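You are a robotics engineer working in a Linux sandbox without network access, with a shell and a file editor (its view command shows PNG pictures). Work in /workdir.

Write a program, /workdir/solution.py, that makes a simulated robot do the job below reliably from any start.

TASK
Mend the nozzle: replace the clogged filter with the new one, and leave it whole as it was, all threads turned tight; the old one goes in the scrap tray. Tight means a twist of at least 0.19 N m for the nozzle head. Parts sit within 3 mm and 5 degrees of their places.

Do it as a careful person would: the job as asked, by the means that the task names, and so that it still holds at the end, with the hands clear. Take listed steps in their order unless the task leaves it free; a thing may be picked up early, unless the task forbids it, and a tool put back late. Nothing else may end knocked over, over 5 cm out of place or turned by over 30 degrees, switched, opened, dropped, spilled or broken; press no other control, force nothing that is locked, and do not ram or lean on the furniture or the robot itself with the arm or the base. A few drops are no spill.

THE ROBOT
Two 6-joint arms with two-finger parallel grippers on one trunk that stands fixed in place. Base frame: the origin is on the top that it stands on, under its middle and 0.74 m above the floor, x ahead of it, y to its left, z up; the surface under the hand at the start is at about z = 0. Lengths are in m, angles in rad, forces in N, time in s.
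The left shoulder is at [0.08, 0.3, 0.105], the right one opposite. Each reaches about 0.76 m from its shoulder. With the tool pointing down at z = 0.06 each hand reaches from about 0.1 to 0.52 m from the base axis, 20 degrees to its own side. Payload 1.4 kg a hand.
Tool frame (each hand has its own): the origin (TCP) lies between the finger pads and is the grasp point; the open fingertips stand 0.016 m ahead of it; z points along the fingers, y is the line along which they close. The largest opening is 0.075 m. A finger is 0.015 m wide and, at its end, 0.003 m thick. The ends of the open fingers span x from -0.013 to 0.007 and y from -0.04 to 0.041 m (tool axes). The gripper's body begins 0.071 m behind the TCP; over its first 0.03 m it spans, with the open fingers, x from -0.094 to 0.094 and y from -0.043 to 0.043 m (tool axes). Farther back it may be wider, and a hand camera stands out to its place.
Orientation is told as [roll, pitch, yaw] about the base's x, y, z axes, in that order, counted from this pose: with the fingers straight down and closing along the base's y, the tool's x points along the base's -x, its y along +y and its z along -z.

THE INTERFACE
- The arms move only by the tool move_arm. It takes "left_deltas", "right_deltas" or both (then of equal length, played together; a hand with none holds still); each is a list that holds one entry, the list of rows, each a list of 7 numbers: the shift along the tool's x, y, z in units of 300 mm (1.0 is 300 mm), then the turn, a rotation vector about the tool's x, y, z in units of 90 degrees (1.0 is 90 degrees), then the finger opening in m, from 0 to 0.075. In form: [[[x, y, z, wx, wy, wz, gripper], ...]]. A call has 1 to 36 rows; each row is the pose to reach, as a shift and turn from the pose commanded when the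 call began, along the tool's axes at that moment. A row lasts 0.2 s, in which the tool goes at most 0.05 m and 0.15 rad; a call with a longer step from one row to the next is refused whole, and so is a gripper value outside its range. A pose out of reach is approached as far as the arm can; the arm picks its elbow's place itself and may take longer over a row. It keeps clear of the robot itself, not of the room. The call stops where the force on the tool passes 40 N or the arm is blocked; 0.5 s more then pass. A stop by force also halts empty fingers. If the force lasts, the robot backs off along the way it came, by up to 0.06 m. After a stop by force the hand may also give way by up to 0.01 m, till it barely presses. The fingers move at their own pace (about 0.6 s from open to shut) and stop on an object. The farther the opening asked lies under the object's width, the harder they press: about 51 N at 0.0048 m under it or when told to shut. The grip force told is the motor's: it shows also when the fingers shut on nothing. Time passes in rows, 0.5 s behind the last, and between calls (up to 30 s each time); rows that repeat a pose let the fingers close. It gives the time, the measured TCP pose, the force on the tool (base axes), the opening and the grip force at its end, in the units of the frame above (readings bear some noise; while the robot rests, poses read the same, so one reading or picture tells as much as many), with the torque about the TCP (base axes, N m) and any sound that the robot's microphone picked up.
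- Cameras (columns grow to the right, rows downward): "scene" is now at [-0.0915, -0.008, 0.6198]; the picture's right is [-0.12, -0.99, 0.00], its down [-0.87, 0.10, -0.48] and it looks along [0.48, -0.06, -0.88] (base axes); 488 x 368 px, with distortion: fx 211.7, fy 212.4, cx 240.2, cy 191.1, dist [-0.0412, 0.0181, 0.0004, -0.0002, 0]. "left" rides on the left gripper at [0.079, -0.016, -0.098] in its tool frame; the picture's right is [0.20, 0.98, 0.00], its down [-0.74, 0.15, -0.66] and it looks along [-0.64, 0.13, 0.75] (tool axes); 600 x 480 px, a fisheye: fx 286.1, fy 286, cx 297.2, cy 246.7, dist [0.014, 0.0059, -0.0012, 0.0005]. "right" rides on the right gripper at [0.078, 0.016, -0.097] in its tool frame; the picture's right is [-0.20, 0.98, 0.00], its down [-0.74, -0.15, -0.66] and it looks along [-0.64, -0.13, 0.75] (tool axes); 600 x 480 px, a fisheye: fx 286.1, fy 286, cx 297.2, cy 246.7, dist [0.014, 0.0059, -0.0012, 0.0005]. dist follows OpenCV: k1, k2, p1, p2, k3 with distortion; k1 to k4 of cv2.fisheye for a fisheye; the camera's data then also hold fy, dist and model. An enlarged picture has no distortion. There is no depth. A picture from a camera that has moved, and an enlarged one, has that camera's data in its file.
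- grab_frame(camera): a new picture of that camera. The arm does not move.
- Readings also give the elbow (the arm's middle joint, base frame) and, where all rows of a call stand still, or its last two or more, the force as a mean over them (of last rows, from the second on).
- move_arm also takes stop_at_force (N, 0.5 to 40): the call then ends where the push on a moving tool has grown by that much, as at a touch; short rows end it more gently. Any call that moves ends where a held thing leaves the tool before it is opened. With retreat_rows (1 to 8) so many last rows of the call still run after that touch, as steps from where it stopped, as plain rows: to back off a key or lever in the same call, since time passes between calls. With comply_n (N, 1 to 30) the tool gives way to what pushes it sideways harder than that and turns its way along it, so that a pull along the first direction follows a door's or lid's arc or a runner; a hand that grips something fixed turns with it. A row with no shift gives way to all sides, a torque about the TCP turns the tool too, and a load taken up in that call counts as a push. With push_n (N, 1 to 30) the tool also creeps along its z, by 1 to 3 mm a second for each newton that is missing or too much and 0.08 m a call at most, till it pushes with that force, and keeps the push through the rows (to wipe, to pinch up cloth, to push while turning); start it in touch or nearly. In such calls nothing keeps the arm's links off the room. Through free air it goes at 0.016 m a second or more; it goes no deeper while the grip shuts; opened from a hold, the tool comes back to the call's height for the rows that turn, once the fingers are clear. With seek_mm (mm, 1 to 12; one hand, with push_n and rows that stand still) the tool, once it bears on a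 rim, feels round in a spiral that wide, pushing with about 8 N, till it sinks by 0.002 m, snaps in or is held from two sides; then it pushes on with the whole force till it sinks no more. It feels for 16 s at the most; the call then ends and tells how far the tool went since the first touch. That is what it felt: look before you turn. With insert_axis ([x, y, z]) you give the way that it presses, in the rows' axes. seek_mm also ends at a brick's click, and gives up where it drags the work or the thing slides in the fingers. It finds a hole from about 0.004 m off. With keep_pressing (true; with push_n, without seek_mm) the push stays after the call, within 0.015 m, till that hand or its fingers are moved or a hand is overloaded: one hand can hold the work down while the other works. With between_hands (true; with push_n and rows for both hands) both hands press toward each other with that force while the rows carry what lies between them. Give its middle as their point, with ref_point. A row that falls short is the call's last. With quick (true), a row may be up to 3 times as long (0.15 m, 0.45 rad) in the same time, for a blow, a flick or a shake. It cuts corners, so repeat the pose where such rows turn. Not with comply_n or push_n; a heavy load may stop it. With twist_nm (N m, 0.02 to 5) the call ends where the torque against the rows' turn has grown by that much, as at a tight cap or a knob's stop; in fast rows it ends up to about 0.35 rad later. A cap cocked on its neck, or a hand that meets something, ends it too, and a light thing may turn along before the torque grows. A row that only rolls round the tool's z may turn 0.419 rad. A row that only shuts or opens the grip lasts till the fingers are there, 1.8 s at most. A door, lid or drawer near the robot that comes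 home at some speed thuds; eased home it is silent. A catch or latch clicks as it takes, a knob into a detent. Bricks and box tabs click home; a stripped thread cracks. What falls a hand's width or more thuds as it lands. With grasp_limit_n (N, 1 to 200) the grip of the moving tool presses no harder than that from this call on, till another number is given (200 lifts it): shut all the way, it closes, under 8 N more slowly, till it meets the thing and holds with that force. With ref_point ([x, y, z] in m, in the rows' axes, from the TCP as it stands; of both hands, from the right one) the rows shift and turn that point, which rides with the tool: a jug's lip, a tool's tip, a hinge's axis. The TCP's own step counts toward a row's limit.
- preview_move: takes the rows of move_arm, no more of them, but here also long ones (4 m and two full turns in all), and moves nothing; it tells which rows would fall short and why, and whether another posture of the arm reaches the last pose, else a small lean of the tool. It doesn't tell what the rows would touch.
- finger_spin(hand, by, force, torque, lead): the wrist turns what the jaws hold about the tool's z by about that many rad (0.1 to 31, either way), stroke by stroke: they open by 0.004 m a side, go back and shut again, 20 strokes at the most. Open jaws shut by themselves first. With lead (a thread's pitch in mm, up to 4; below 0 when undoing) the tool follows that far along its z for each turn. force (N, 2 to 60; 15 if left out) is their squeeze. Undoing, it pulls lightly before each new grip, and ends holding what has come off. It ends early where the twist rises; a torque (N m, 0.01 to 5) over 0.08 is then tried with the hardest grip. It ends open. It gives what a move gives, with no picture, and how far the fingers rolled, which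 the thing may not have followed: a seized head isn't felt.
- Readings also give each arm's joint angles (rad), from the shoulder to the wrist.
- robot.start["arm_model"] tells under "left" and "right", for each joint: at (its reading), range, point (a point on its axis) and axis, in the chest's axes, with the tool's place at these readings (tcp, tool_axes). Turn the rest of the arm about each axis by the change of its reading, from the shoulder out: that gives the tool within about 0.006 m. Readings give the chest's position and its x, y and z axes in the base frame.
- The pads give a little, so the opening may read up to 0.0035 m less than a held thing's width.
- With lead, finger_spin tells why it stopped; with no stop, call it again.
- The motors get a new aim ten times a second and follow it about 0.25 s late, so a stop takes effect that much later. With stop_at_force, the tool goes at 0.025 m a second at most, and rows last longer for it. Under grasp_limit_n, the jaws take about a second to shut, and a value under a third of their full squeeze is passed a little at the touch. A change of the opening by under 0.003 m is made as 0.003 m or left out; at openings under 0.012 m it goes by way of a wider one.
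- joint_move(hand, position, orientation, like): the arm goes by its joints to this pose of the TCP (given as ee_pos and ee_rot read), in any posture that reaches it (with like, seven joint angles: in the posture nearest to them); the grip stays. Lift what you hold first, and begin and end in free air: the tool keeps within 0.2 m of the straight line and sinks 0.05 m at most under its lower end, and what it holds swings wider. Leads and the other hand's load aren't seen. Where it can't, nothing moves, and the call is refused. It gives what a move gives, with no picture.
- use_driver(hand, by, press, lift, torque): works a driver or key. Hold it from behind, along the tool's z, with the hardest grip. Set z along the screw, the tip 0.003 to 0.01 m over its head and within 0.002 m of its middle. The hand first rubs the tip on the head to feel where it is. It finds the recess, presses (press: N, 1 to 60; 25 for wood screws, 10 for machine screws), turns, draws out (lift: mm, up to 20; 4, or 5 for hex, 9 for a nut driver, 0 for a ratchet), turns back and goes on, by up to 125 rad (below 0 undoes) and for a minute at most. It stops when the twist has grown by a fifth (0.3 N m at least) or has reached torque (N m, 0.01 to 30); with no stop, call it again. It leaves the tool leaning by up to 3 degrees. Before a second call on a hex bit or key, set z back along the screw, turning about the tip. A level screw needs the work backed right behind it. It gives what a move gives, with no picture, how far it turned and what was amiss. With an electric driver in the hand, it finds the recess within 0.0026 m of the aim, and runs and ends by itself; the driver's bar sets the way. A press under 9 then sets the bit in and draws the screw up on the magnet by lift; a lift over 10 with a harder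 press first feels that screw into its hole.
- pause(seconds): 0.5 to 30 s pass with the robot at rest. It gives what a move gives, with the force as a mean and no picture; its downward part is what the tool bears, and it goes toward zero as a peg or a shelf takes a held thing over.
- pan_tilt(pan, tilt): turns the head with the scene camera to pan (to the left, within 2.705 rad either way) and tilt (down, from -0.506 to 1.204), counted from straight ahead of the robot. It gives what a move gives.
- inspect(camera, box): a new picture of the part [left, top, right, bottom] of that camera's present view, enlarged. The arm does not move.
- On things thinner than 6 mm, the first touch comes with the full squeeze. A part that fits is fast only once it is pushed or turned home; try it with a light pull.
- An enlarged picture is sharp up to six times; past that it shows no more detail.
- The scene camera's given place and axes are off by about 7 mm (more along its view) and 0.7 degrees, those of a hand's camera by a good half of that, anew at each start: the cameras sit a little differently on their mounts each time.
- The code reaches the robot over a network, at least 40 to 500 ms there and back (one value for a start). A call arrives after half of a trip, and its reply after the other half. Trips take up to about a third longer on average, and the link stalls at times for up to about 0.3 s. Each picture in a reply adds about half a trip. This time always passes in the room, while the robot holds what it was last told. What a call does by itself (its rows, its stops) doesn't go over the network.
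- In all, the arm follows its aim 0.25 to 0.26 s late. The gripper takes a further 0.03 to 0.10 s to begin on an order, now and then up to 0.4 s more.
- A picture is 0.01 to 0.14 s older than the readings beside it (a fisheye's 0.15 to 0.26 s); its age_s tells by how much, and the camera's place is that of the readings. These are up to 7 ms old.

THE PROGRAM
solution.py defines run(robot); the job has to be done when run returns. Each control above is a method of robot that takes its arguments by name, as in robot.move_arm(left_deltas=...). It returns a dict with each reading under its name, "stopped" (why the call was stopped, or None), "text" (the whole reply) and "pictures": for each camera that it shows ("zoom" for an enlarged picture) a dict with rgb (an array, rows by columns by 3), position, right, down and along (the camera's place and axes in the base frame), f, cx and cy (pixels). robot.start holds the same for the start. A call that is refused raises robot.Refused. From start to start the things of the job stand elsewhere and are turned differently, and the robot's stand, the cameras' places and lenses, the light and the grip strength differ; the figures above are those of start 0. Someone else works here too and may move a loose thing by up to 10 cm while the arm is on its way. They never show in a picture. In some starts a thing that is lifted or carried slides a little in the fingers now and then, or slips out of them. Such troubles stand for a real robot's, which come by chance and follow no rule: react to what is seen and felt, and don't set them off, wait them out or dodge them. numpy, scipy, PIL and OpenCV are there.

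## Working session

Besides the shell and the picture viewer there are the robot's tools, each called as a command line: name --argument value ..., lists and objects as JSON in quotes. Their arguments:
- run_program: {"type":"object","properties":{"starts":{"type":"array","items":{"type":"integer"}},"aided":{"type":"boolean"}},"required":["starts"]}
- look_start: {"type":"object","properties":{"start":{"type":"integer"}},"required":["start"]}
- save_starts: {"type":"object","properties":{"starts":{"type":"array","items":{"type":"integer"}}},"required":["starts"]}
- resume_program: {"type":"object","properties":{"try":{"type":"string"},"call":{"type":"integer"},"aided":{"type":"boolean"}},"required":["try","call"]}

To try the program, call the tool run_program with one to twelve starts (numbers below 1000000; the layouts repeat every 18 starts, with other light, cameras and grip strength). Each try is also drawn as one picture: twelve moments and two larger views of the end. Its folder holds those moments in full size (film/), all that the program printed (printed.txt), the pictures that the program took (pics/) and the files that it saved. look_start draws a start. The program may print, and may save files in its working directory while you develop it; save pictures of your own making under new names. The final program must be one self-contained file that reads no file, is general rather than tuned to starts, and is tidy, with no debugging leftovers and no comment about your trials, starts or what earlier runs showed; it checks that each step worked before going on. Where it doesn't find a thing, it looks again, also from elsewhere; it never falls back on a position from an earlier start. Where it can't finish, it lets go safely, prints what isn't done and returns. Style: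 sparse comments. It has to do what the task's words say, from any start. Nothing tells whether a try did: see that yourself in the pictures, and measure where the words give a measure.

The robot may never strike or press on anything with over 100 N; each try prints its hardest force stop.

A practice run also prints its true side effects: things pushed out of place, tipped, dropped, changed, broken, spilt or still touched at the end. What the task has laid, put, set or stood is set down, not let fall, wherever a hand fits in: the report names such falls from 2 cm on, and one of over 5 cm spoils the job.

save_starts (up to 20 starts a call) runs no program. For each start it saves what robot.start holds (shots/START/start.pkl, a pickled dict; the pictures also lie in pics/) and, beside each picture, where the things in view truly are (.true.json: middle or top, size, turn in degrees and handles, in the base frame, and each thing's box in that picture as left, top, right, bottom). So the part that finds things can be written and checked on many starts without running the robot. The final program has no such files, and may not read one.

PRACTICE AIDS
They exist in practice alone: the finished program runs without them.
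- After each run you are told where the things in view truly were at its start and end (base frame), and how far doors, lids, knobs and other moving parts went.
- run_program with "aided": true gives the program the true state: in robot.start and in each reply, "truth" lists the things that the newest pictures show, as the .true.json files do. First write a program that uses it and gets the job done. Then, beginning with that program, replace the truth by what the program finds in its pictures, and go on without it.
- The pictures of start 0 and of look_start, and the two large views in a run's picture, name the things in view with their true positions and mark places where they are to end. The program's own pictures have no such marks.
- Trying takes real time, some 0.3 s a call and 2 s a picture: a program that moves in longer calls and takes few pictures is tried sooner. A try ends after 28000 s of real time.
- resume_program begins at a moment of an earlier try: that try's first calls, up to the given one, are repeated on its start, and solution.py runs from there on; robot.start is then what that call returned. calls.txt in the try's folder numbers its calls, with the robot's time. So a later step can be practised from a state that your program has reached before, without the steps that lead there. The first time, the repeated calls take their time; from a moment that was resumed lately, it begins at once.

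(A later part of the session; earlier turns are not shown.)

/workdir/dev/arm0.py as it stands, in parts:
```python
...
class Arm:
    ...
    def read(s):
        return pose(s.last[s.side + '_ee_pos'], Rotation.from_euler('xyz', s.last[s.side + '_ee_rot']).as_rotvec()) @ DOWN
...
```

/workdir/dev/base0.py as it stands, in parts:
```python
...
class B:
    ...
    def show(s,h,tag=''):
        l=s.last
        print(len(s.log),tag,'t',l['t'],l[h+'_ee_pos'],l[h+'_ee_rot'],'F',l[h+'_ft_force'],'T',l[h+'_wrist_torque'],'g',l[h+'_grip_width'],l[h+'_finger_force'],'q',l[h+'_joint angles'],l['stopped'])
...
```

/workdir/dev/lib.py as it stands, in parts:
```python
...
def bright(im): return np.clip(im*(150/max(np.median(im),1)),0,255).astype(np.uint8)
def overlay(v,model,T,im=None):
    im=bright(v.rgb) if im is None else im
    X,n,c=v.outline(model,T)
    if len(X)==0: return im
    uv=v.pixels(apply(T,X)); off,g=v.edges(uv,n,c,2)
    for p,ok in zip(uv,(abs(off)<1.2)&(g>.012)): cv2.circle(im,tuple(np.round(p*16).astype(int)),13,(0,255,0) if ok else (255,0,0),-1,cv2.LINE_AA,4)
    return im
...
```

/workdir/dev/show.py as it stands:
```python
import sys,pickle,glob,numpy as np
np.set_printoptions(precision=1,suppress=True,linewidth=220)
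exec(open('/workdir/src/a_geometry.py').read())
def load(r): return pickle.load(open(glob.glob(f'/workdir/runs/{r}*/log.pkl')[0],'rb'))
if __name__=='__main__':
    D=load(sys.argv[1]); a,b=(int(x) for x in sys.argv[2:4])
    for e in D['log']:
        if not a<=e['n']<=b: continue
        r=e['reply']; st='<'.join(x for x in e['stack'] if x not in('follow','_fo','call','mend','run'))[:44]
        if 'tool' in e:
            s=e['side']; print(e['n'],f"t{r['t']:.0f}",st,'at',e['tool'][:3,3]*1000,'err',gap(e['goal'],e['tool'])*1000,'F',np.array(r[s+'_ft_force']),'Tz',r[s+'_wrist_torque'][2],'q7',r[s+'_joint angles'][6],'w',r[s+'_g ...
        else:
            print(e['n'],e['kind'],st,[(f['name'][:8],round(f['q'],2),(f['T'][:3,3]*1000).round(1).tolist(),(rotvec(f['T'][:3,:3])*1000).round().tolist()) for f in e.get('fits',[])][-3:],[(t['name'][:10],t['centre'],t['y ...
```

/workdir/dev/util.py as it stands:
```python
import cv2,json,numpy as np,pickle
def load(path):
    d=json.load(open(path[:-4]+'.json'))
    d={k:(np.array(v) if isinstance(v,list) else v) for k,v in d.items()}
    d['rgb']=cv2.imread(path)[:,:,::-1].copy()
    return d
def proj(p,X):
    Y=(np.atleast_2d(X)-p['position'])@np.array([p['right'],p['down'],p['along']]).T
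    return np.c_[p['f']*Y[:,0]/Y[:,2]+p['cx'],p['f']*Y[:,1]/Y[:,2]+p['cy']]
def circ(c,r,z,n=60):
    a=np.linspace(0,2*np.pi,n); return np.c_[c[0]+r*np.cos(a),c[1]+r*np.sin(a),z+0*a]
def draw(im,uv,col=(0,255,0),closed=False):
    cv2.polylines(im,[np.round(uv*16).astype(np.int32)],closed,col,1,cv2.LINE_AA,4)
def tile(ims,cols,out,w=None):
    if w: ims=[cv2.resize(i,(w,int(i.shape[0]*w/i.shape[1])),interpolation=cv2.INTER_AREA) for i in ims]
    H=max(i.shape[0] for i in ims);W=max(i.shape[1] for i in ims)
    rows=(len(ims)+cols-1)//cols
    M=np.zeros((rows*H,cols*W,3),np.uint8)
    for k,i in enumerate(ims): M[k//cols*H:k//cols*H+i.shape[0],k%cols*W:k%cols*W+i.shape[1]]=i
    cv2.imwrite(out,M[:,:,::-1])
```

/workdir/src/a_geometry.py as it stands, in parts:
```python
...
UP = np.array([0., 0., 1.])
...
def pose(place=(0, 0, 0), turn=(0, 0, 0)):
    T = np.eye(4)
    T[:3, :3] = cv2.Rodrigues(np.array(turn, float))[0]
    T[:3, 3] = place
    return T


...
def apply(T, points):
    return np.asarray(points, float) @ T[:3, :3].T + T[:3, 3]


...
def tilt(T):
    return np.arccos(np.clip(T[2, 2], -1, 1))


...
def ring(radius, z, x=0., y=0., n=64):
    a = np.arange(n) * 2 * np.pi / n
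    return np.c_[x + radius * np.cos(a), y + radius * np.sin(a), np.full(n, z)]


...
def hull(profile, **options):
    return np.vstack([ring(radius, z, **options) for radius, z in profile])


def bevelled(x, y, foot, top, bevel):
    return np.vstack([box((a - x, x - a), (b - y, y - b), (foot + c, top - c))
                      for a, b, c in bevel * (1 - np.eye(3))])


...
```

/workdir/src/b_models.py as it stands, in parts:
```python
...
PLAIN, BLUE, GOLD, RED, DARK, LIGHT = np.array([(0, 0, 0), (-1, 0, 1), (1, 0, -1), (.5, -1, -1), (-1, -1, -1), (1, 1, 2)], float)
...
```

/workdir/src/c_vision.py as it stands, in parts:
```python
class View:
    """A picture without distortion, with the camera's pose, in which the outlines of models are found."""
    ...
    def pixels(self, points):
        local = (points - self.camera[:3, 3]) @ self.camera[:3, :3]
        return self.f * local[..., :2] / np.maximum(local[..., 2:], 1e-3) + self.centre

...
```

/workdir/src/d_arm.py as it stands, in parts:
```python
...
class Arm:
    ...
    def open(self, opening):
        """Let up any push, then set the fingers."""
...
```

run_program --starts '[18,19,29,35]' --aided true

```text
start 18: the program ran to its end; ended at 476 s after 291 calls; force stops 0; side effects: none; picture: runs/018_start18/film.png
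truly, at the start (base frame, m): filter middle [0.23, 0.07, 0.025], turned 25.0 degrees; heater band middle [0.319, 0.105, 0.084], turned -90.0 degrees; nozzle head middle [0.315, 0.105, 0.107], turned -90.0 degrees; scrap tray top [0.276, -0.158, 0.004], turned -76.0 degrees; cup rail middle [0.4, -0.47, 0.032], turned -90.0 degrees; scrap tray middle [0.276, -0.158, 0.015], turned -76.0 degrees; cup rail middle [0.33, -0.47, 0.032], turned -90.0 degrees; thumb nut middle [0.26, -0.435, 0.008], turned -90.0 degrees; nozzle leaflet middle [0.513, 0.086, 0.133], turned -85.0 degrees; thumb nut middle [0.26, -0.505, 0.008], turned -90.0 degrees; filter block middle [0.285, -0.035, 0.009], turned -90.0 degrees; gripper leaflet middle [0.639, -0.665, 0.133], turned -90.0 degrees
truly, at the end (base frame, m): filter middle [0.23, 0.07, 0.025], turned 25.0 degrees; heater band middle [0.315, 0.101, 0.084], turned 179.0 degrees; nozzle head middle [0.315, 0.105, 0.107], turned -90.0 degrees; scrap tray top [0.276, -0.158, 0.004], turned -76.0 degrees; thumb nut middle [0.26, -0.435, 0.008], turned -90.0 degrees; thumb nut middle [0.26, -0.505, 0.008], turned -90.0 degrees; cup rail middle [0.33, -0.47, 0.032], turned -90.0 degrees; cup rail middle [0.4, -0.47, 0.032], turned -90.0 degrees; scrap tray middle [0.276, -0.158, 0.015], turned -76.0 degrees; filter block middle [0.285, -0.035, 0.009], turned -90.0 degrees
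Trouble: the heater band is not where it was.
  at 34 note_terminal
Trouble: the heater band is not where it was.
  at 59 note_terminal
Trouble: the heater band is not where it was.
  at 84 note_terminal
Trouble: the heater band is not where it was.
  at 109 note_terminal
Trouble: the fingers missed the nozzle head.
  at 154 park nozzle head
Trouble: the fingers missed the nozzle head.
  at 172 park nozzle head
Trouble: the fingers missed the nozzle head.
  at 187 park nozzle head
Trouble: the fingers missed the nozzle head.
  at 209 park nozzle head
Trouble: the fingers missed the nozzle head.
  at 225 park nozzle head
Trouble: the fingers missed the nozzle head.
  at 240 park nozzle head
Trouble: the fingers missed the nozzle head.
  at 255 park nozzle head
Trouble: the fingers missed the nozzle head.
  at 270 park nozzle head
Trouble: the fingers missed the nozzle head.
  at 287 park nozzle head
Not done: the clogged filter is not in the scrap tray.
Not done: the new filter is not in the nozzle.
Not done: the nozzle head is not screwed tight.
Not done: the heater band is not back as it was.
calls 291 steps 36 cpu 121

start 19: the program ran to its end; ended at 597 s after 317 calls; force stops 0; side effects: none; picture: runs/018_start19/film.png
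truly, at the start (base frame, m): filter middle [0.39, 0.011, 0.025], turned -95.0 degrees; heater band middle [0.319, 0.105, 0.084], turned -90.0 degrees; nozzle head middle [0.315, 0.105, 0.107], turned -90.0 degrees; scrap tray top [0.299, -0.201, 0.004], turned -62.0 degrees; scrap tray middle [0.299, -0.201, 0.015], turned -62.0 degrees; cup rail middle [0.4, -0.47, 0.032], turned -90.0 degrees; cup rail middle [0.33, -0.47, 0.032], turned -90.0 degrees; thumb nut middle [0.26, -0.435, 0.008], turned -90.0 degrees; nozzle leaflet middle [0.535, 0.096, 0.133], turned -91.0 degrees; thumb nut middle [0.26, -0.505, 0.008], turned -90.0 degrees; filter block middle [0.285, -0.035, 0.009], turned -90.0 degrees; gripper leaflet middle [0.639, -0.665, 0.133], turned -90.0 degrees
truly, at the end (base frame, m): filter middle [0.39, 0.011, 0.025], turned -95.0 degrees; heater band middle [0.314, 0.101, 0.084], turned 178.0 degrees; nozzle head middle [0.315, 0.105, 0.107], turned -90.0 degrees; scrap tray top [0.299, -0.201, 0.004], turned -62.0 degrees; thumb nut middle [0.26, -0.435, 0.008], turned -90.0 degrees; thumb nut middle [0.26, -0.505, 0.008], turned -90.0 degrees; cup rail middle [0.33, -0.47, 0.032], turned -90.0 degrees; cup rail middle [0.4, -0.47, 0.032], turned -90.0 degrees; scrap tray middle [0.299, -0.201, 0.015], turned -62.0 degrees
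Trouble: the heater band is not where it was.
  at 32 note_terminal
Trouble: the heater band is not where it was.
  at 57 note_terminal
Trouble: the heater band is not where it was.
  at 82 note_terminal
Trouble: the heater band is not where it was.
  at 107 note_terminal
Trouble: the heater band is not where it was.
  at 132 note_terminal
Trouble: the heater band is not where it was.
  at 157 note_terminal
Trouble: the fingers missed the nozzle head.
  at 213 park nozzle head
Trouble: the fingers missed the nozzle head.
  at 229 park nozzle head
Trouble: the fingers missed the nozzle head.
  at 250 park nozzle head
Trouble: the fingers missed the nozzle head.
  at 266 park nozzle head
Trouble: the fingers missed the nozzle head.
  at 281 park nozzle head
Trouble: the fingers missed the nozzle head.
  at 298 park nozzle head
Trouble: the fingers missed the nozzle head.
  at 313 park nozzle head
Not done: the clogged filter is not in the scrap tray.
Not done: the new filter is not in the nozzle.
Not done: the nozzle head is not screwed tight.
Not done: the heater band is not back as it was.
calls 317 steps 38 cpu 153

start 29: the program ran to its end; ended at 408 s after 259 calls; force stops 0; side effects: none; picture: runs/018_start29/film.png
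truly, at the start (base frame, m): filter middle [0.471, 0.146, 0.025], turned -70.0 degrees; heater band middle [0.319, 0.155, 0.084], turned -90.0 degrees; nozzle head middle [0.315, 0.155, 0.107], turned -90.0 degrees; scrap tray top [0.381, -0.146, 0.004], turned -64.0 degrees; cup rail middle [0.4, -0.42, 0.032], turned -90.0 degrees; cup rail middle [0.33, -0.42, 0.032], turned -90.0 degrees; scrap tray middle [0.381, -0.146, 0.015], turned -64.0 degrees; thumb nut middle [0.26, -0.385, 0.008], turned -90.0 degrees; thumb nut middle [0.26, -0.455, 0.008], turned -90.0 degrees; nozzle leaflet middle [0.612, 0.062, 0.133], turned -92.0 degrees; filter block middle [0.285, 0.015, 0.009], turned -90.0 degrees; gripper leaflet middle [0.639, -0.615, 0.133], turned -90.0 degrees
truly, at the end (base frame, m): filter middle [0.471, 0.146, 0.025], turned -70.0 degrees; heater band middle [0.315, 0.151, 0.084], turned -174.0 degrees; nozzle head middle [0.315, 0.155, 0.107], turned -90.0 degrees; scrap tray top [0.381, -0.146, 0.004], turned -64.0 degrees; thumb nut middle [0.26, -0.455, 0.008], turned -90.0 degrees; thumb nut middle [0.26, -0.385, 0.008], turned -90.0 degrees; cup rail middle [0.33, -0.42, 0.032], turned -90.0 degrees; cup rail middle [0.4, -0.42, 0.032], turned -90.0 degrees; scrap tray middle [0.381, -0.146, 0.015], turned -64.0 degrees; parts block middle [0.265, -0.82, 0.009], turned -90.0 degrees
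Trouble: the heater band is not where it was.
  at 43 note_terminal
Trouble: the fingers missed the nozzle head.
  at 79 park nozzle head
Trouble: the fingers missed the nozzle head.
  at 97 park nozzle head
Trouble: the fingers missed the nozzle head.
  at 113 park nozzle head
Trouble: the fingers missed the nozzle head.
  at 129 park nozzle head
Trouble: the fingers missed the nozzle head.
  at 144 park nozzle head
Trouble: the fingers missed the nozzle head.
  at 159 park nozzle head
Trouble: the fingers missed the nozzle head.
  at 174 park nozzle head
Trouble: the fingers missed the nozzle head.
  at 192 park nozzle head
Trouble: the fingers missed the nozzle head.
  at 207 park nozzle head
Trouble: the fingers missed the nozzle head.
  at 225 park nozzle head
Trouble: the fingers missed the nozzle head.
  at 240 park nozzle head
Trouble: the fingers missed the nozzle head.
  at 255 park nozzle head
Not done: the clogged filter is not in the scrap tray.
Not done: the new filter is not in the nozzle.
Not done: the nozzle head is not screwed tight.
Not done: the heater band is not back as it was.
calls 259 steps 33 cpu 49

start 35: the program ran to its end; ended at 512 s after 287 calls; force stops 0; side effects: none; picture: runs/018_start35/film.png
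truly, at the start (base frame, m): filter middle [0.378, 0.153, 0.025], turned -134.0 degrees; heater band middle [0.319, 0.105, 0.084], turned -90.0 degrees; nozzle head middle [0.315, 0.105, 0.107], turned -90.0 degrees; scrap tray top [0.391, -0.096, 0.004], turned 11.0 degrees; cup rail middle [0.4, -0.47, 0.032], turned -90.0 degrees; nozzle leaflet middle [0.598, 0.213, 0.133], turned -84.0 degrees; cup rail middle [0.33, -0.47, 0.032], turned -90.0 degrees; thumb nut middle [0.26, -0.435, 0.008], turned -90.0 degrees; scrap tray middle [0.391, -0.096, 0.015], turned 11.0 degrees; thumb nut middle [0.26, -0.505, 0.008], turned -90.0 degrees; filter block middle [0.285, -0.035, 0.009], turned -90.0 degrees; gripper leaflet middle [0.639, -0.665, 0.133], turned -90.0 degrees
truly, at the end (base frame, m): filter middle [0.378, 0.153, 0.025], turned -134.0 degrees; heater band middle [0.315, 0.101, 0.084], turned 176.0 degrees; nozzle head middle [0.315, 0.105, 0.107], turned -90.0 degrees; scrap tray top [0.391, -0.096, 0.004], turned 11.0 degrees; thumb nut middle [0.26, -0.435, 0.008], turned -90.0 degrees; thumb nut middle [0.26, -0.505, 0.008], turned -90.0 degrees; cup rail middle [0.33, -0.47, 0.032], turned -90.0 degrees; cup rail middle [0.4, -0.47, 0.032], turned -90.0 degrees; scrap tray middle [0.391, -0.096, 0.015], turned 11.0 degrees; filter block middle [0.285, -0.035, 0.009], turned -90.0 degrees
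Trouble: the heater band is not where it was.
  at 47 note_terminal
Trouble: the heater band is not where it was.
  at 72 note_terminal
Trouble: the heater band is not where it was.
  at 97 note_terminal
Trouble: the fingers missed the nozzle head.
  at 138 park nozzle head
Trouble: the fingers missed the nozzle head.
  at 157 park nozzle head
Trouble: the fingers missed the nozzle head.
  at 173 park nozzle head
Trouble: the fingers missed the nozzle head.
  at 188 park nozzle head
Trouble: the fingers missed the nozzle head.
  at 208 park nozzle head
Trouble: the fingers missed the nozzle head.
  at 223 park nozzle head
Trouble: the fingers missed the nozzle head.
  at 238 park nozzle head
Trouble: the fingers missed the nozzle head.
  at 253 park nozzle head
Trouble: the fingers missed the nozzle head.
  at 268 park nozzle head
Trouble: the fingers missed the nozzle head.
  at 283 park nozzle head
Not done: the clogged filter is not in the scrap tray.
Not done: the new filter is not in the nozzle.
Not done: the nozzle head is not screwed tight.
Not done: the heater band is not back as it was.
calls 287 steps 35 cpu 82
```

```bash
cd /workdir; cat > dev/pics.py <<'E'
exec(open('/workdir/dev/lib.py').read())
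def logof(r): return pickle.load(open(glob.glob(f'/workdir/runs/{r}*/log.pkl')[0],'rb'))
def viewof(e,camera=None,masks=None):
    p=dict(e['pic']); p['rgb']=cv2.imdecode(p['jpg'],1); return View(p,e['camera'] if camera is None else camera,e['masks'] if masks is None else masks)
def drawn(e):
    im=bright(viewof(e).rgb); best={}
    for f in e['fits']:
        if f['name'] not in best or f['q']>best[f['name']]['q']: best[f['name']]=f
    for f in list(best.values())[-1:]: im=overlay(viewof(e,f['camera'],f['masks']),lambda eye:f['solids'],f['T'],im)
    cv2.putText(im,f"{e['n']} "+' '.join(f"{k[:4]} {f['q']:.2f}" for k,f in best.items()),(4,24),0,.8,(255,255,0),2); return im
if __name__=='__main__':
    ims=[]
    for a in sys.argv[3:]:
        r,ns=a.split(':'); D=logof(r)
        for part in ns.split(','):
            lo,hi=(int(x) for x in (part.split('-')*2)[:2])
            ims+=[drawn(e) for e in D['log'] if lo<=e['n']<=hi and 'pic' in e]
    tile(ims,int(sys.argv[1]),'/workdir/m1.png',int(sys.argv[2])); print(len(ims))
E
python dev/show.py 018_start18 15 45 | cut -c1-250; python dev/pics.py 3 520 018_start18:33-34 018_start19:32 018_start29:43 018_start35:47 018_start18:38-39
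```

```text
15 inspect survey<plans<find<attempt [] []
16 inspect survey<plans<find<attempt [] []
17 t23 send<open<calibrate_mount<bring_in<take_bear at [196.4 443.2 167.5] err [-1.6  0.8 -0.4  8.9  4.   1.8] F [2.7 1.4 2. ] Tz 0.05 q7 0.0 w 0.0401 
18 inspect look<calibrate_mount<bring_in<take_bearings< [('fingerti', 0.96, [-3.6, -1.3, 4.2], [-0.0, 0.0, 0.0])] []
19 t25 send<open<calibrate_mount<bring_in<take_bear at [196.7 443.  167.5] err [-1.3  0.6 -0.4  9.5  4.6  1.9] F [2.  0.9 1.1] Tz -0.03 q7 0.002 w 0.0751 
20 t29 send<travel<overlook<calibrate_joints<take_b at [301.7 109.3 186.9] err [-1.9 -2.3 -1.1 -5.9 14.  -7.7] F [-1.8  0.9 -1.3] Tz 0.04 q7 -0.003 w 0.0751 
21 inspect look<nozzle_from<calibrate_joints<take_beari [('nozzle_m', 0.44, [306.0, 90.1, 2.5], [-12.0, 7.0, 2.0]), ('nozzle_m', 0.54, [307.6, 89.4, -0.4], [-55.0, -10.0, -10.0])] []
22 t32 send<travel<overlook<calibrate_joints<take_b at [303.7 109.3 187.4] err [ 0.  -1.1 -0.6 -1.4  4.1  1.2] F [ 2.9 -2.4  2.5] Tz -0.06 q7 1.26 w 0.0751 
23 inspect look<nozzle_from<calibrate_joints<take_beari [('nozzle_m', 0.49, [309.7, 88.8, 3.8], [-17.0, -11.0, -3.0]), ('nozzle_m', 0.75, [309.4, 88.4, 3.5], [-69.0, 12.0, -9.0])] []
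24 t38 send<travel<overlook<calibrate_joints<take_b at [305.1 112.4 189.7] err [ 0.2  0.5  1.7 -2.1 -6.5 -6.7] F [ 0.5  0.2 -1.6] Tz 0.06 q7 -1.264 w 0.0751 
25 inspect look<nozzle_from<calibrate_joints<take_beari [('nozzle_m', 0.43, [305.4, 90.1, -8.9], [12.0, 9.0, 24.0]), ('nozzle_m', 0.7, [303.5, 88.1, -1.1], [-73.0, 35.0, -13.0])] []
26 t44 send<travel<overlook<plans<find<attempt at [318.7  81.8 187.4] err [-0.4  0.  -0.6  0.6  3.   3.1] F [-4.4  2.7 -3.6] Tz 0.0 q7 0.005 w 0.0751 
27 inspect look<plans<find<attempt [] []
28 t48 send<travel<overlook<look_closer<find<attemp at [ 259.7 -126.2  191.6] err [  1.5  -4.8   3.6 -19.9  -5.4  -6.8] F [-1.   3.7 -0.7] Tz 0.03 q7 -0.003 w 0.0751 
29 inspect look<see<look_closer<find<attempt [('tray_mod', 0.9, [276.2, -151.7, 4.0], [-9.0, 4.0, -1320.0]), ('tray_mod', 0.33, [275.3, -153.7, 1.1], [0.0, -1.0, -1469.0]), ('tray_mod', 0.9, [276.2, -151.7, 4.1], [-9.0, 5.0, -1321.0])] []
30 t56 send<travel<overlook<look_closer<find<attemp at [222.4  77.3 189.4] err [ 1.2  0.2  1.4  3.1 -4.8  4.5] F [ 2.1 -4.3  2.5] Tz -0.03 q7 0.005 w 0.0751 
31 inspect look<see<look_closer<find<attempt [('filter_m', 0.92, [226.1, 78.6, 0.3], [-5.0, 15.0, 0.0]), ('filter_m', 0.53, [225.1, 79.2, 2.1], [-21.0, 1.0, 0.0]), ('filter_m', 0.93, [226.2, 78.5, -0.1], [-4.0, 16.0, 0.0])] []
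32 t61 send<travel<overlook<see_terminal<terminal_h at [311.7 116.  187.4] err [ 0.9  1.1 -0.6  3.4  1.7  3.3] F [ 2.5 -3.7  1.3] Tz 0.03 q7 -1.553 w 0.0751 
33 inspect look<nozzle_from<see_nozzle<see<confirm<see_ [('nozzle_m', 0.74, [310.3, 114.7, 0.3], [-5.0, 13.0, -1.0]), ('nozzle_m', 0.74, [310.3, 114.7, 0.3], [-5.0, 13.0, -1.0])] []
34 inspect look<see<confirm<see_terminal<terminal_headi [('band_mod', 0.54, [312.0, 116.0, 62.9], [15.0, -2.0, -1.0]), ('band_mod', 0.54, [311.9, 116.0, 62.9], [14.0, -1.0, -1.0]), ('band_mod', 0.52, [311.2, 115.0, 62.3], [-3.0, 13.0, -1.0])] []
35 t64 send<travel<overlook<find_at_nozzle<find<att at [310.9 113.3 187.6] err [ 1.3 -1.9 -0.4 -6.3  0.6  3. ] F [-4.1  3.7 -3.5] Tz -0.04 q7 0.005 w 0.0751 
36 inspect look<nozzle_from<see_nozzle<see<find_at_nozz [('nozzle_m', 0.77, [310.1, 114.5, -0.5], [-5.0, 12.0, 1.0]), ('nozzle_m', 0.78, [310.2, 114.5, -0.6], [-5.0, 12.0, 1.0])] []
37 inspect look<see<find_at_nozzle<find<attempt [('band_mod', 0.21, [303.7, 125.9, 64.5], [438.0, 468.0, 0.0]), ('band_mod', 0.21, [302.9, 123.9, 64.1], [378.0, 465.0, 14.0]), ('band_mod', 0.51, [310.7, 114.9, 61.7], [-6.0, 10.0, 1.0])] []
38 t72 send<travel<rest<survey<plans<find at [196.4 444.  167.7] err [-1.6  1.6 -0.2 10.9 10.8 -4.2] F [2.7 1.3 2. ] Tz 0.0 q7 -0.002 w 0.0751 
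39 grab_frame survey<plans<find<attempt [] []
40 inspect survey<plans<find<attempt [] []
41 inspect survey<plans<find<attempt [] []
42 inspect survey<plans<find<attempt [] []
43 inspect survey<plans<find<attempt [] []
44 inspect survey<plans<find<attempt [] []
45 inspect survey<plans<find<attempt [] []
6
```

View /workdir/m1.png

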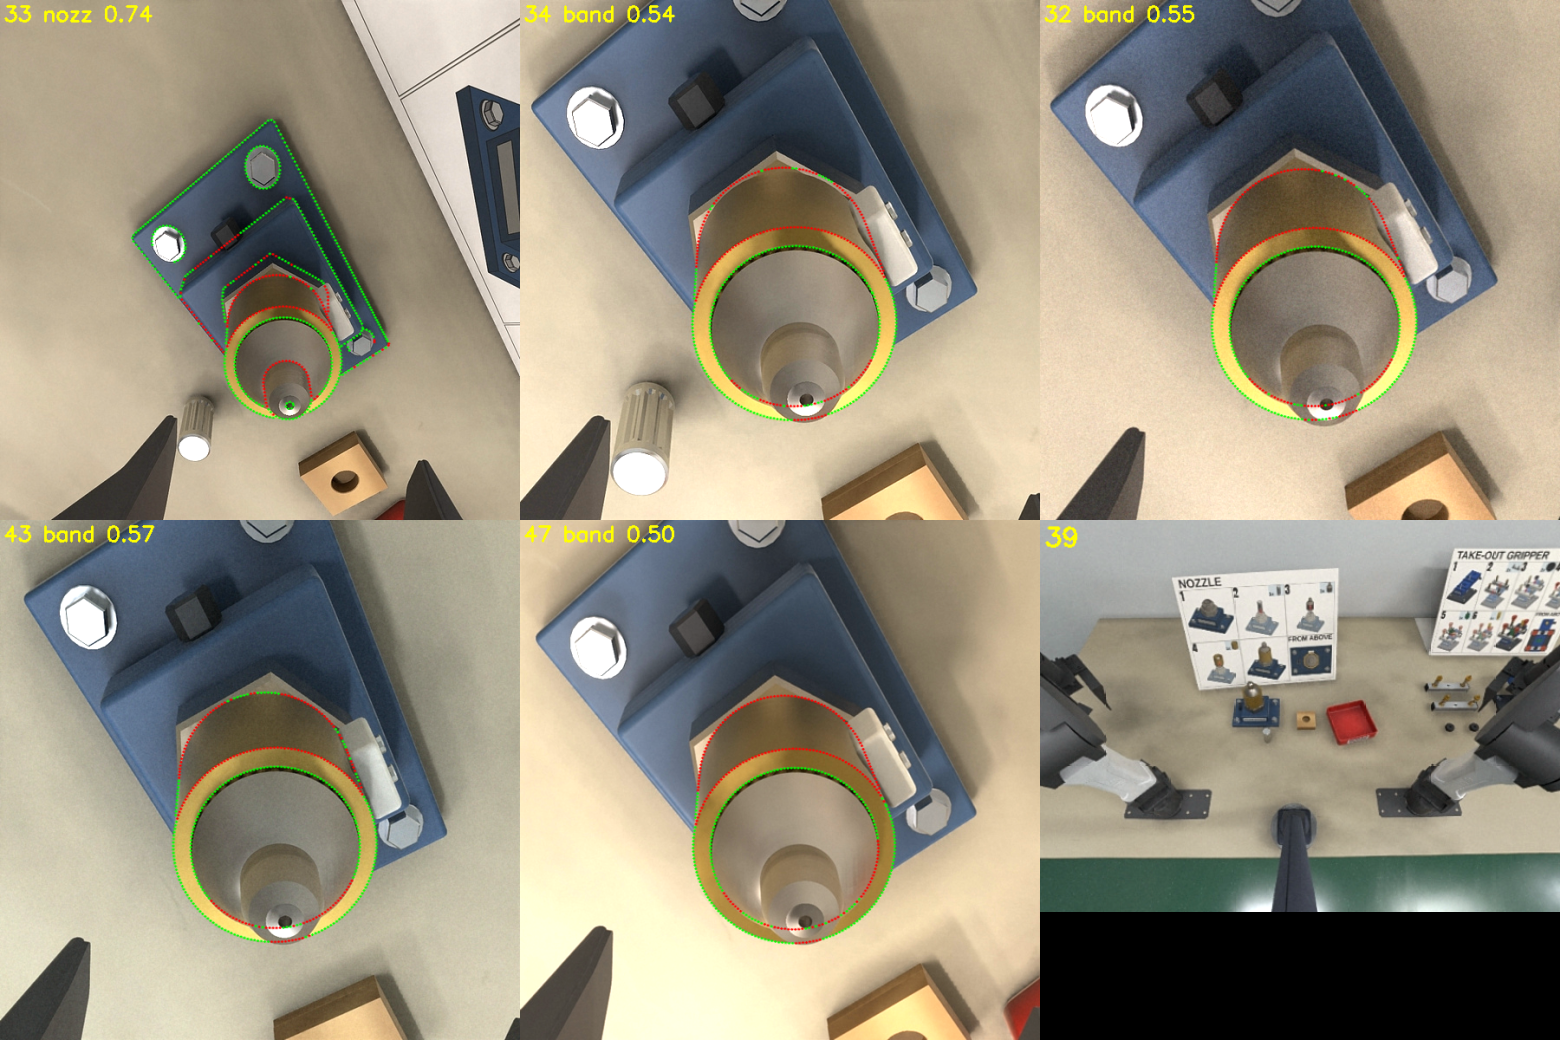

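```bash
cd /workdir; cat > dev/steps.py <<'E'
exec(open('/workdir/dev/show.py').read().split("if __name__")[0])
for r in sys.argv[1:]:
    D=load(r); print(r)
    for s in D['steps']:
        print(f"  {s['n0']}-{s['n1']} t{s['t']:.0f} cpu{s['cpu']:.0f}",s['name'],[x[:4] for x in s['stack']],{k[:4]+k[-2:]:(None if v is None else (v[:3,3]*1000).round().astype(int).tolist()+[round(tilt(v),2)]) for k,v in s['places'].items() if k.split()[-1] in s['name']},'' if s['terminal'] is None else round(s['terminal'],3))
E
python dev/steps.py 018_start18 018_start29 | cut -c1-200 | head -60
python - <<'E'
exec(open('/workdir/dev/pics.py').read().split("if __name__")[0])
for r in ('018_start18','018_start29','018_start35','018_start19'):
    D=logof(r)
    for e in D['log']:
        if 'pic' in e and 'look_closer' in e['stack'] and e['fits'] and 'band' in e['fits'][0]['name']:
            f=max(e['fits'],key=lambda f:f['q']); print(r,e['n'],round(f['q'],2),f['T'][:3,3].round(3),round(tilt(f['T']),2))
E
```

```text
018_start18
  0-25 t38 cpu13 find nozzle ['clog', 'nozz', 'heat'] {'nozzle': None} 
  25-29 t48 cpu4 find scrap tray ['clog', 'nozz', 'heat'] {'scraay': None} 
  29-31 t56 cpu6 find new filter ['clog', 'nozz', 'heat'] {'cloger': [310, 114, 54, np.float64(0.0)], 'new er': None} 
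  31-34 t61 cpu0 note_terminal ['clog', 'nozz'] {} 
  34-34 t61 cpu0 withdraw ['clog', 'nozz'] {} 
  34-57 t98 cpu20 find heater band ['clog', 'nozz'] {'heatnd': None} 
  57-59 t103 cpu0 note_terminal ['clog', 'nozz'] {} 
  59-59 t103 cpu0 withdraw ['clog', 'nozz'] {} 
  59-82 t141 cpu20 find heater band ['clog', 'nozz'] {'heatnd': None} 
  82-84 t146 cpu0 note_terminal ['clog', 'nozz'] {} 
  84-84 t146 cpu0 withdraw ['clog', 'nozz'] {} 
  84-107 t184 cpu20 find heater band ['clog', 'nozz'] {'heatnd': None} 
  107-109 t188 cpu0 note_terminal ['clog', 'nozz'] {} 
  109-109 t188 cpu0 withdraw ['clog', 'nozz'] {} 
  109-138 t246 cpu30 find heater band ['clog', 'nozz'] {'heatnd': None} 
  138-141 t250 cpu0 note_terminal ['clog', 'nozz'] {} -0.281
  141-154 t270 cpu1 park nozzle head ['clog', 'nozz'] {'nozzle': [311, 115, 0, np.float64(0.01)], 'nozzad': [311, 115, 74, np.float64(0.01)]} -0.281
  154-157 t275 cpu0 withdraw ['clog', 'nozz'] {} -0.281
  157-172 t296 cpu1 park nozzle head ['clog', 'nozz'] {'nozzle': [310, 114, 0, np.float64(0.01)], 'nozzad': [311, 114, 75, np.float64(0.01)]} -0.281
  172-175 t300 cpu0 withdraw ['clog', 'nozz'] {} -0.281
  175-187 t318 cpu1 park nozzle head ['clog', 'nozz'] {'nozzle': [311, 115, 0, np.float64(0.01)], 'nozzad': [312, 115, 75, np.float64(0.01)]} -0.281
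  187-190 t323 cpu0 withdraw ['clog', 'nozz'] {} -0.281
  190-209 t349 cpu1 park nozzle head ['clog', 'nozz'] {'nozzle': [310, 114, 0, np.float64(0.01)], 'nozzad': [310, 114, 75, np.float64(0.01)]} -0.281
  209-212 t354 cpu0 withdraw ['clog', 'nozz'] {} -0.281
  212-225 t373 cpu1 park nozzle head ['clog', 'nozz'] {'nozzle': [310, 115, 0, np.float64(0.01)], 'nozzad': [311, 115, 75, np.float64(0.01)]} -0.281
  225-228 t378 cpu0 withdraw ['clog', 'nozz'] {} -0.281
  228-240 t395 cpu1 park nozzle head ['clog', 'nozz'] {'nozzle': [310, 114, 0, np.float64(0.01)], 'nozzad': [311, 114, 75, np.float64(0.01)]} -0.281
  240-243 t400 cpu0 withdraw ['clog', 'nozz'] {} -0.281
  243-255 t418 cpu1 park nozzle head ['clog', 'nozz'] {'nozzle': [310, 114, 0, np.float64(0.01)], 'nozzad': [311, 114, 75, np.float64(0.01)]} -0.281
  255-258 t422 cpu0 withdraw ['clog', 'nozz'] {} -0.281
  258-270 t440 cpu1 park nozzle head ['clog', 'nozz'] {'nozzle': [310, 114, 0, np.float64(0.01)], 'nozzad': [311, 115, 75, np.float64(0.01)]} -0.281
  270-273 t445 cpu0 withdraw ['clog', 'nozz'] {} -0.281
  273-287 t465 cpu1 park nozzle head ['clog', 'nozz'] {'nozzle': [310, 115, 0, np.float64(0.01)], 'nozzad': [311, 115, 75, np.float64(0.01)]} -0.281
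  287-290 t470 cpu0 withdraw ['clog', 'nozz'] {} -0.281
  290-291 t476 cpu0 rest ['clog', 'nozz'] {} -0.281
  291-291 t476 cpu0 rest ['clog', 'nozz'] {} -0.281
018_start29
  0-25 t38 cpu13 find nozzle ['clog', 'nozz', 'heat'] {'nozzle': None} 
  25-27 t44 cpu2 find scrap tray ['clog', 'nozz', 'heat'] {'scraay': None} 
  27-40 t76 cpu10 find new filter ['clog', 'nozz', 'heat'] {'cloger': [310, 160, 54, np.float64(0.0)], 'new er': None} 
  40-43 t82 cpu0 note_terminal ['clog', 'nozz'] {} 
  43-43 t82 cpu0 withdraw ['clog', 'nozz'] {} 
  43-62 t108 cpu13 find heater band ['clog', 'nozz'] {'heatnd': None} 
  62-65 t113 cpu0 note_terminal ['clog', 'nozz'] {} 0.092
  65-79 t135 cpu1 park nozzle head ['clog', 'nozz'] {'nozzle': [311, 160, 0, np.float64(0.0)], 'nozzad': [311, 160, 74, np.float64(0.0)]} 0.092
  79-82 t140 cpu0 withdraw ['clog', 'nozz'] {} 0.092
  82-97 t162 cpu1 park nozzle head ['clog', 'nozz'] {'nozzle': [310, 160, 0, np.float64(0.0)], 'nozzad': [310, 160, 75, np.float64(0.0)]} 0.092
  97-100 t166 cpu0 withdraw ['clog', 'nozz'] {} 0.092
  100-113 t185 cpu1 park nozzle head ['clog', 'nozz'] {'nozzle': [310, 160, 0, np.float64(0.0)], 'nozzad': [310, 160, 75, np.float64(0.0)]} 0.092
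  113-116 t190 cpu0 withdraw ['clog', 'nozz'] {} 0.092
  116-129 t209 cpu1 park nozzle head ['clog', 'nozz'] {'nozzle': [310, 161, 0, np.float64(0.0)], 'nozzad': [310, 161, 75, np.float64(0.0)]} 0.092
  129-132 t214 cpu0 withdraw ['clog', 'nozz'] {} 0.092
  132-144 t232 cpu1 park nozzle head ['clog', 'nozz'] {'nozzle': [310, 161, 0, np.float64(0.0)], 'nozzad': [310, 161, 75, np.float64(0.0)]} 0.092
  144-147 t237 cpu0 withdraw ['clog', 'nozz'] {} 0.092
  147-159 t254 cpu1 park nozzle head ['clog', 'nozz'] {'nozzle': [310, 160, 0, np.float64(0.0)], 'nozzad': [310, 160, 75, np.float64(0.0)]} 0.092
  159-162 t259 cpu0 withdraw ['clog', 'nozz'] {} 0.092
  162-174 t277 cpu1 park nozzle head ['clog', 'nozz'] {'nozzle': [310, 160, 0, np.float64(0.0)], 'nozzad': [310, 160, 75, np.float64(0.0)]} 0.092
  174-177 t282 cpu0 withdraw ['clog', 'nozz'] {} 0.092
  177-192 t303 cpu1 park nozzle head ['clog', 'nozz'] {'nozzle': [310, 160, 0, np.float64(0.0)], 'nozzad': [310, 160, 75, np.float64(0.0)]} 0.092
018_start18 53 0.57 [0.276 0.003 0.028] 1.49
018_start18 57 0.6 [ 0.254 -0.022  0.022] 1.34
018_start18 78 0.57 [ 0.276 -0.042  0.032] 1.71
018_start18 82 0.59 [ 0.255 -0.023  0.022] 1.33
018_start18 103 0.53 [ 0.276 -0.04   0.031] 1.64
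018_start18 107 0.58 [ 0.254 -0.022  0.022] 1.33
018_start18 128 0.54 [ 0.276 -0.042  0.031] 1.69
018_start18 132 0.57 [ 0.304 -0.028  0.016] 1.82
018_start18 138 0.58 [ 0.277 -0.04   0.034] 1.85
018_start29 62 0.63 [0.274 0.002 0.031] 1.67
018_start35 66 0.56 [ 0.277 -0.004  0.029] 1.5
018_start35 70 0.62 [ 0.255 -0.03   0.024] 1.35
018_start35 91 0.58 [ 0.277 -0.005  0.028] 1.47
018_start35 95 0.63 [ 0.298 -0.027  0.034] 1.79
018_start35 116 0.58 [ 0.276 -0.05   0.034] 1.7
018_start19 51 0.57 [ 0.277 -0.004  0.027] 1.44
018_start19 55 0.62 [ 0.296 -0.027  0.034] 1.82
018_start19 76 0.56 [ 0.277 -0.002  0.028] 1.5
018_start19 80 0.61 [ 0.254 -0.028  0.022] 1.33
018_start19 101 0.55 [ 0.277 -0.002  0.029] 1.51
018_start19 105 0.58 [ 0.253 -0.029  0.024] 1.34
018_start19 126 0.55 [ 0.276 -0.002  0.029] 1.51
018_start19 130 0.61 [ 0.254 -0.029  0.023] 1.33
018_start19 151 0.55 [ 0.276 -0.003  0.028] 1.49
018_start19 155 0.59 [ 0.254 -0.029  0.023] 1.34
018_start19 176 0.56 [ 0.276 -0.002  0.028] 1.49
018_start19 180 0.57 [ 0.297 -0.026  0.033] 1.82
018_start19 186 0.58 [ 0.279 -0.003  0.022] 1.31
018_start19 197 0.61 [ 0.275 -0.051  0.031] 1.78
```

```bash
cd /workdir; cat /tmp/e.py; python - <<'E'
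exec(open('/workdir/dev/pics.py').read().split("if __name__")[0])
ims=[]
for r,ns in (('018_start18',(34,23,25)),('018_start19',(32,)),('018_start29',(43,)),('018_start35',(47,))):
    D=logof(r)
    for e in D['log']:
        if e['n'] in ns:
            f=max(e['fits'],key=lambda f:f['q']); v=viewof(e); T=f['T']@pose((0.062*('nozz' in f['name']))*UP)
            c=v.pixels(apply(T,(.028,0,.022))); h=80 if 'band' in f['name'] else 45
            ims.append(cv2.resize(cv2.getRectSubPix(bright(v.rgb),(2*h,2*h),tuple(c)),(500,500),interpolation=cv2.INTER_CUBIC))
for r,ns in (('018_start18',(57,)),('018_start29',(62,))):
    ims+=[drawn(e) for e in logof(r)['log'] if e['n'] in ns]
tile(ims,4,'/workdir/m1.png',400)
E
```

```text
exec(open('/workdir/dev/pics.py').read().split("if __name__")[0])
def collect(name,runs=('013','016_start18','016_start19','016_start29','016_start34','016_start35','016_start30'),n=6):
    out=[]
    for r in runs:
        es=[e for e in logof(r)['log'] if e.get('fits') and e['fits'][-1]['name'].startswith(name) and e['fits'][-1]['q']>.5]
        for e in es[::max(1,len(es)//n)]:
            f=e['fits'][-1]; held='see_load' in e['stack']
            out.append(dict(view=viewof(e,f['camera'],f['masks']),T=f['guess'] if held else f['T'],held=held,sigma=[.004]*3+[.015,.015,.2 if name=='band' else 1e-4],e=e))
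    return out
def sheet(items,P,k=8):
    ims=[overlay(it['view'],lambda eye:it['model'](P,eye),it['T']) for it in items[::max(1,len(items)//k)][:k]]
    tile(ims,4,'/workdir/m1.png',440)
```

View /workdir/m1.png

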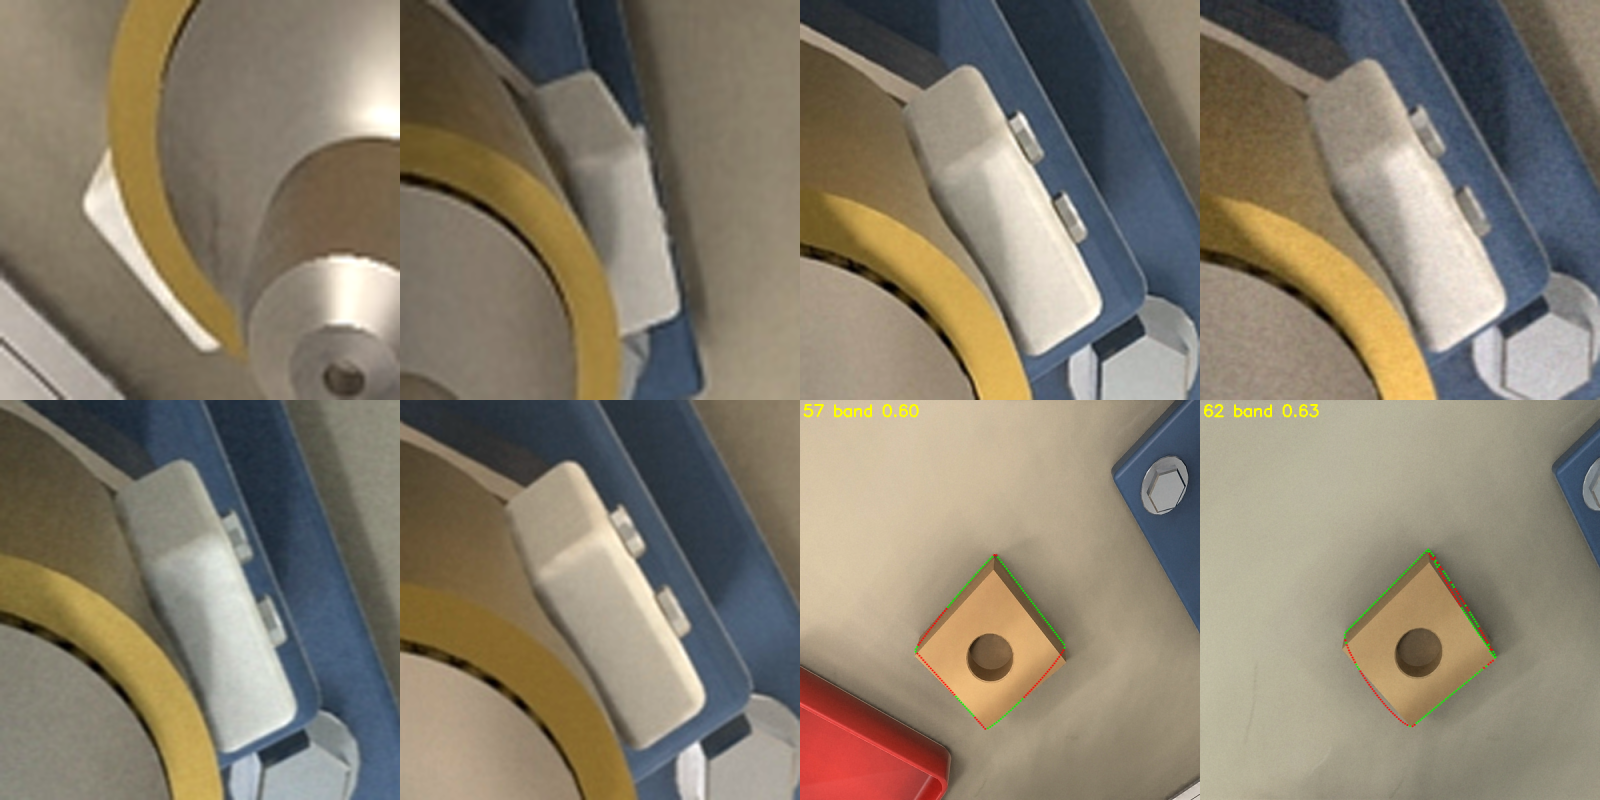

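```bash
cd /workdir; python - <<'E'
exec(open('/workdir/dev/pics.py').read().split("if __name__")[0])
def model(P,eye):
    band=[(hull([(.0245,0),(.0245,.0443)]),GOLD),(ring(.0245,.0443),GOLD),(ring(.0204,.0443),DARK)]
    xm=(P['x']+.02)/2
    t=[(bevelled((P['x']-.02)/2,P['y'],P['lo'],P['hi'],P['b'])+(xm,0,0),LIGHT)]
    return band+t if eye[0]>.025 else t+band
items=[]
for r in ('018_start18','018_start19','018_start29','018_start35'):
    D=logof(r); k=0
    for e in D['log']:
        if 'pic' not in e or not e['fits']: continue
        f=max(e['fits'],key=lambda f:f['q'])
        if 'nozz' in f['name'] and f['q']>.6 and ('calibrate_joints' in e['stack'] or (k:=k+1)<3):
            items.append(dict(view=viewof(e),T=f['T']@pose(.062*UP),model=model,sigma=[.002]*3+[.003,.003,.003]))
        if 'band' in f['name'] and 'see_terminal' in e['stack'] and f['T'][2,3]>.05 and k<3:
            items.append(dict(view=viewof(e),T=last@pose(.062*UP),model=model,sigma=[.002]*3+[.003,.003,.003]))
        if 'nozz' in f['name']: last=f['T']
P=dict(x=.030,y=.011,lo=.014,hi=.030,b=.001)
ba(items,P,['x','y','lo','hi'],[12,9,9,6,6,4,4,3,2,2])
tile([overlay(it['view'],lambda eye:model(P,eye),it['T'])[150:600,100:550] for it in items[:8]],4,'/workdir/m1.png',450)
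E
```

```text
{'x': 0.03201, 'y': 0.00903, 'lo': 0.01228, 'hi': 0.03394}
[0.71, 0.7, 0.75, 0.69, 0.67, 0.67, 0.7, 0.71, 0.76, 0.68, 0.68, 0.71, 0.74, 0.72, 0.75, 0.73, 0.69, 0.68, 0.75, 0.62, 0.69, 0.7, 0.66]
```

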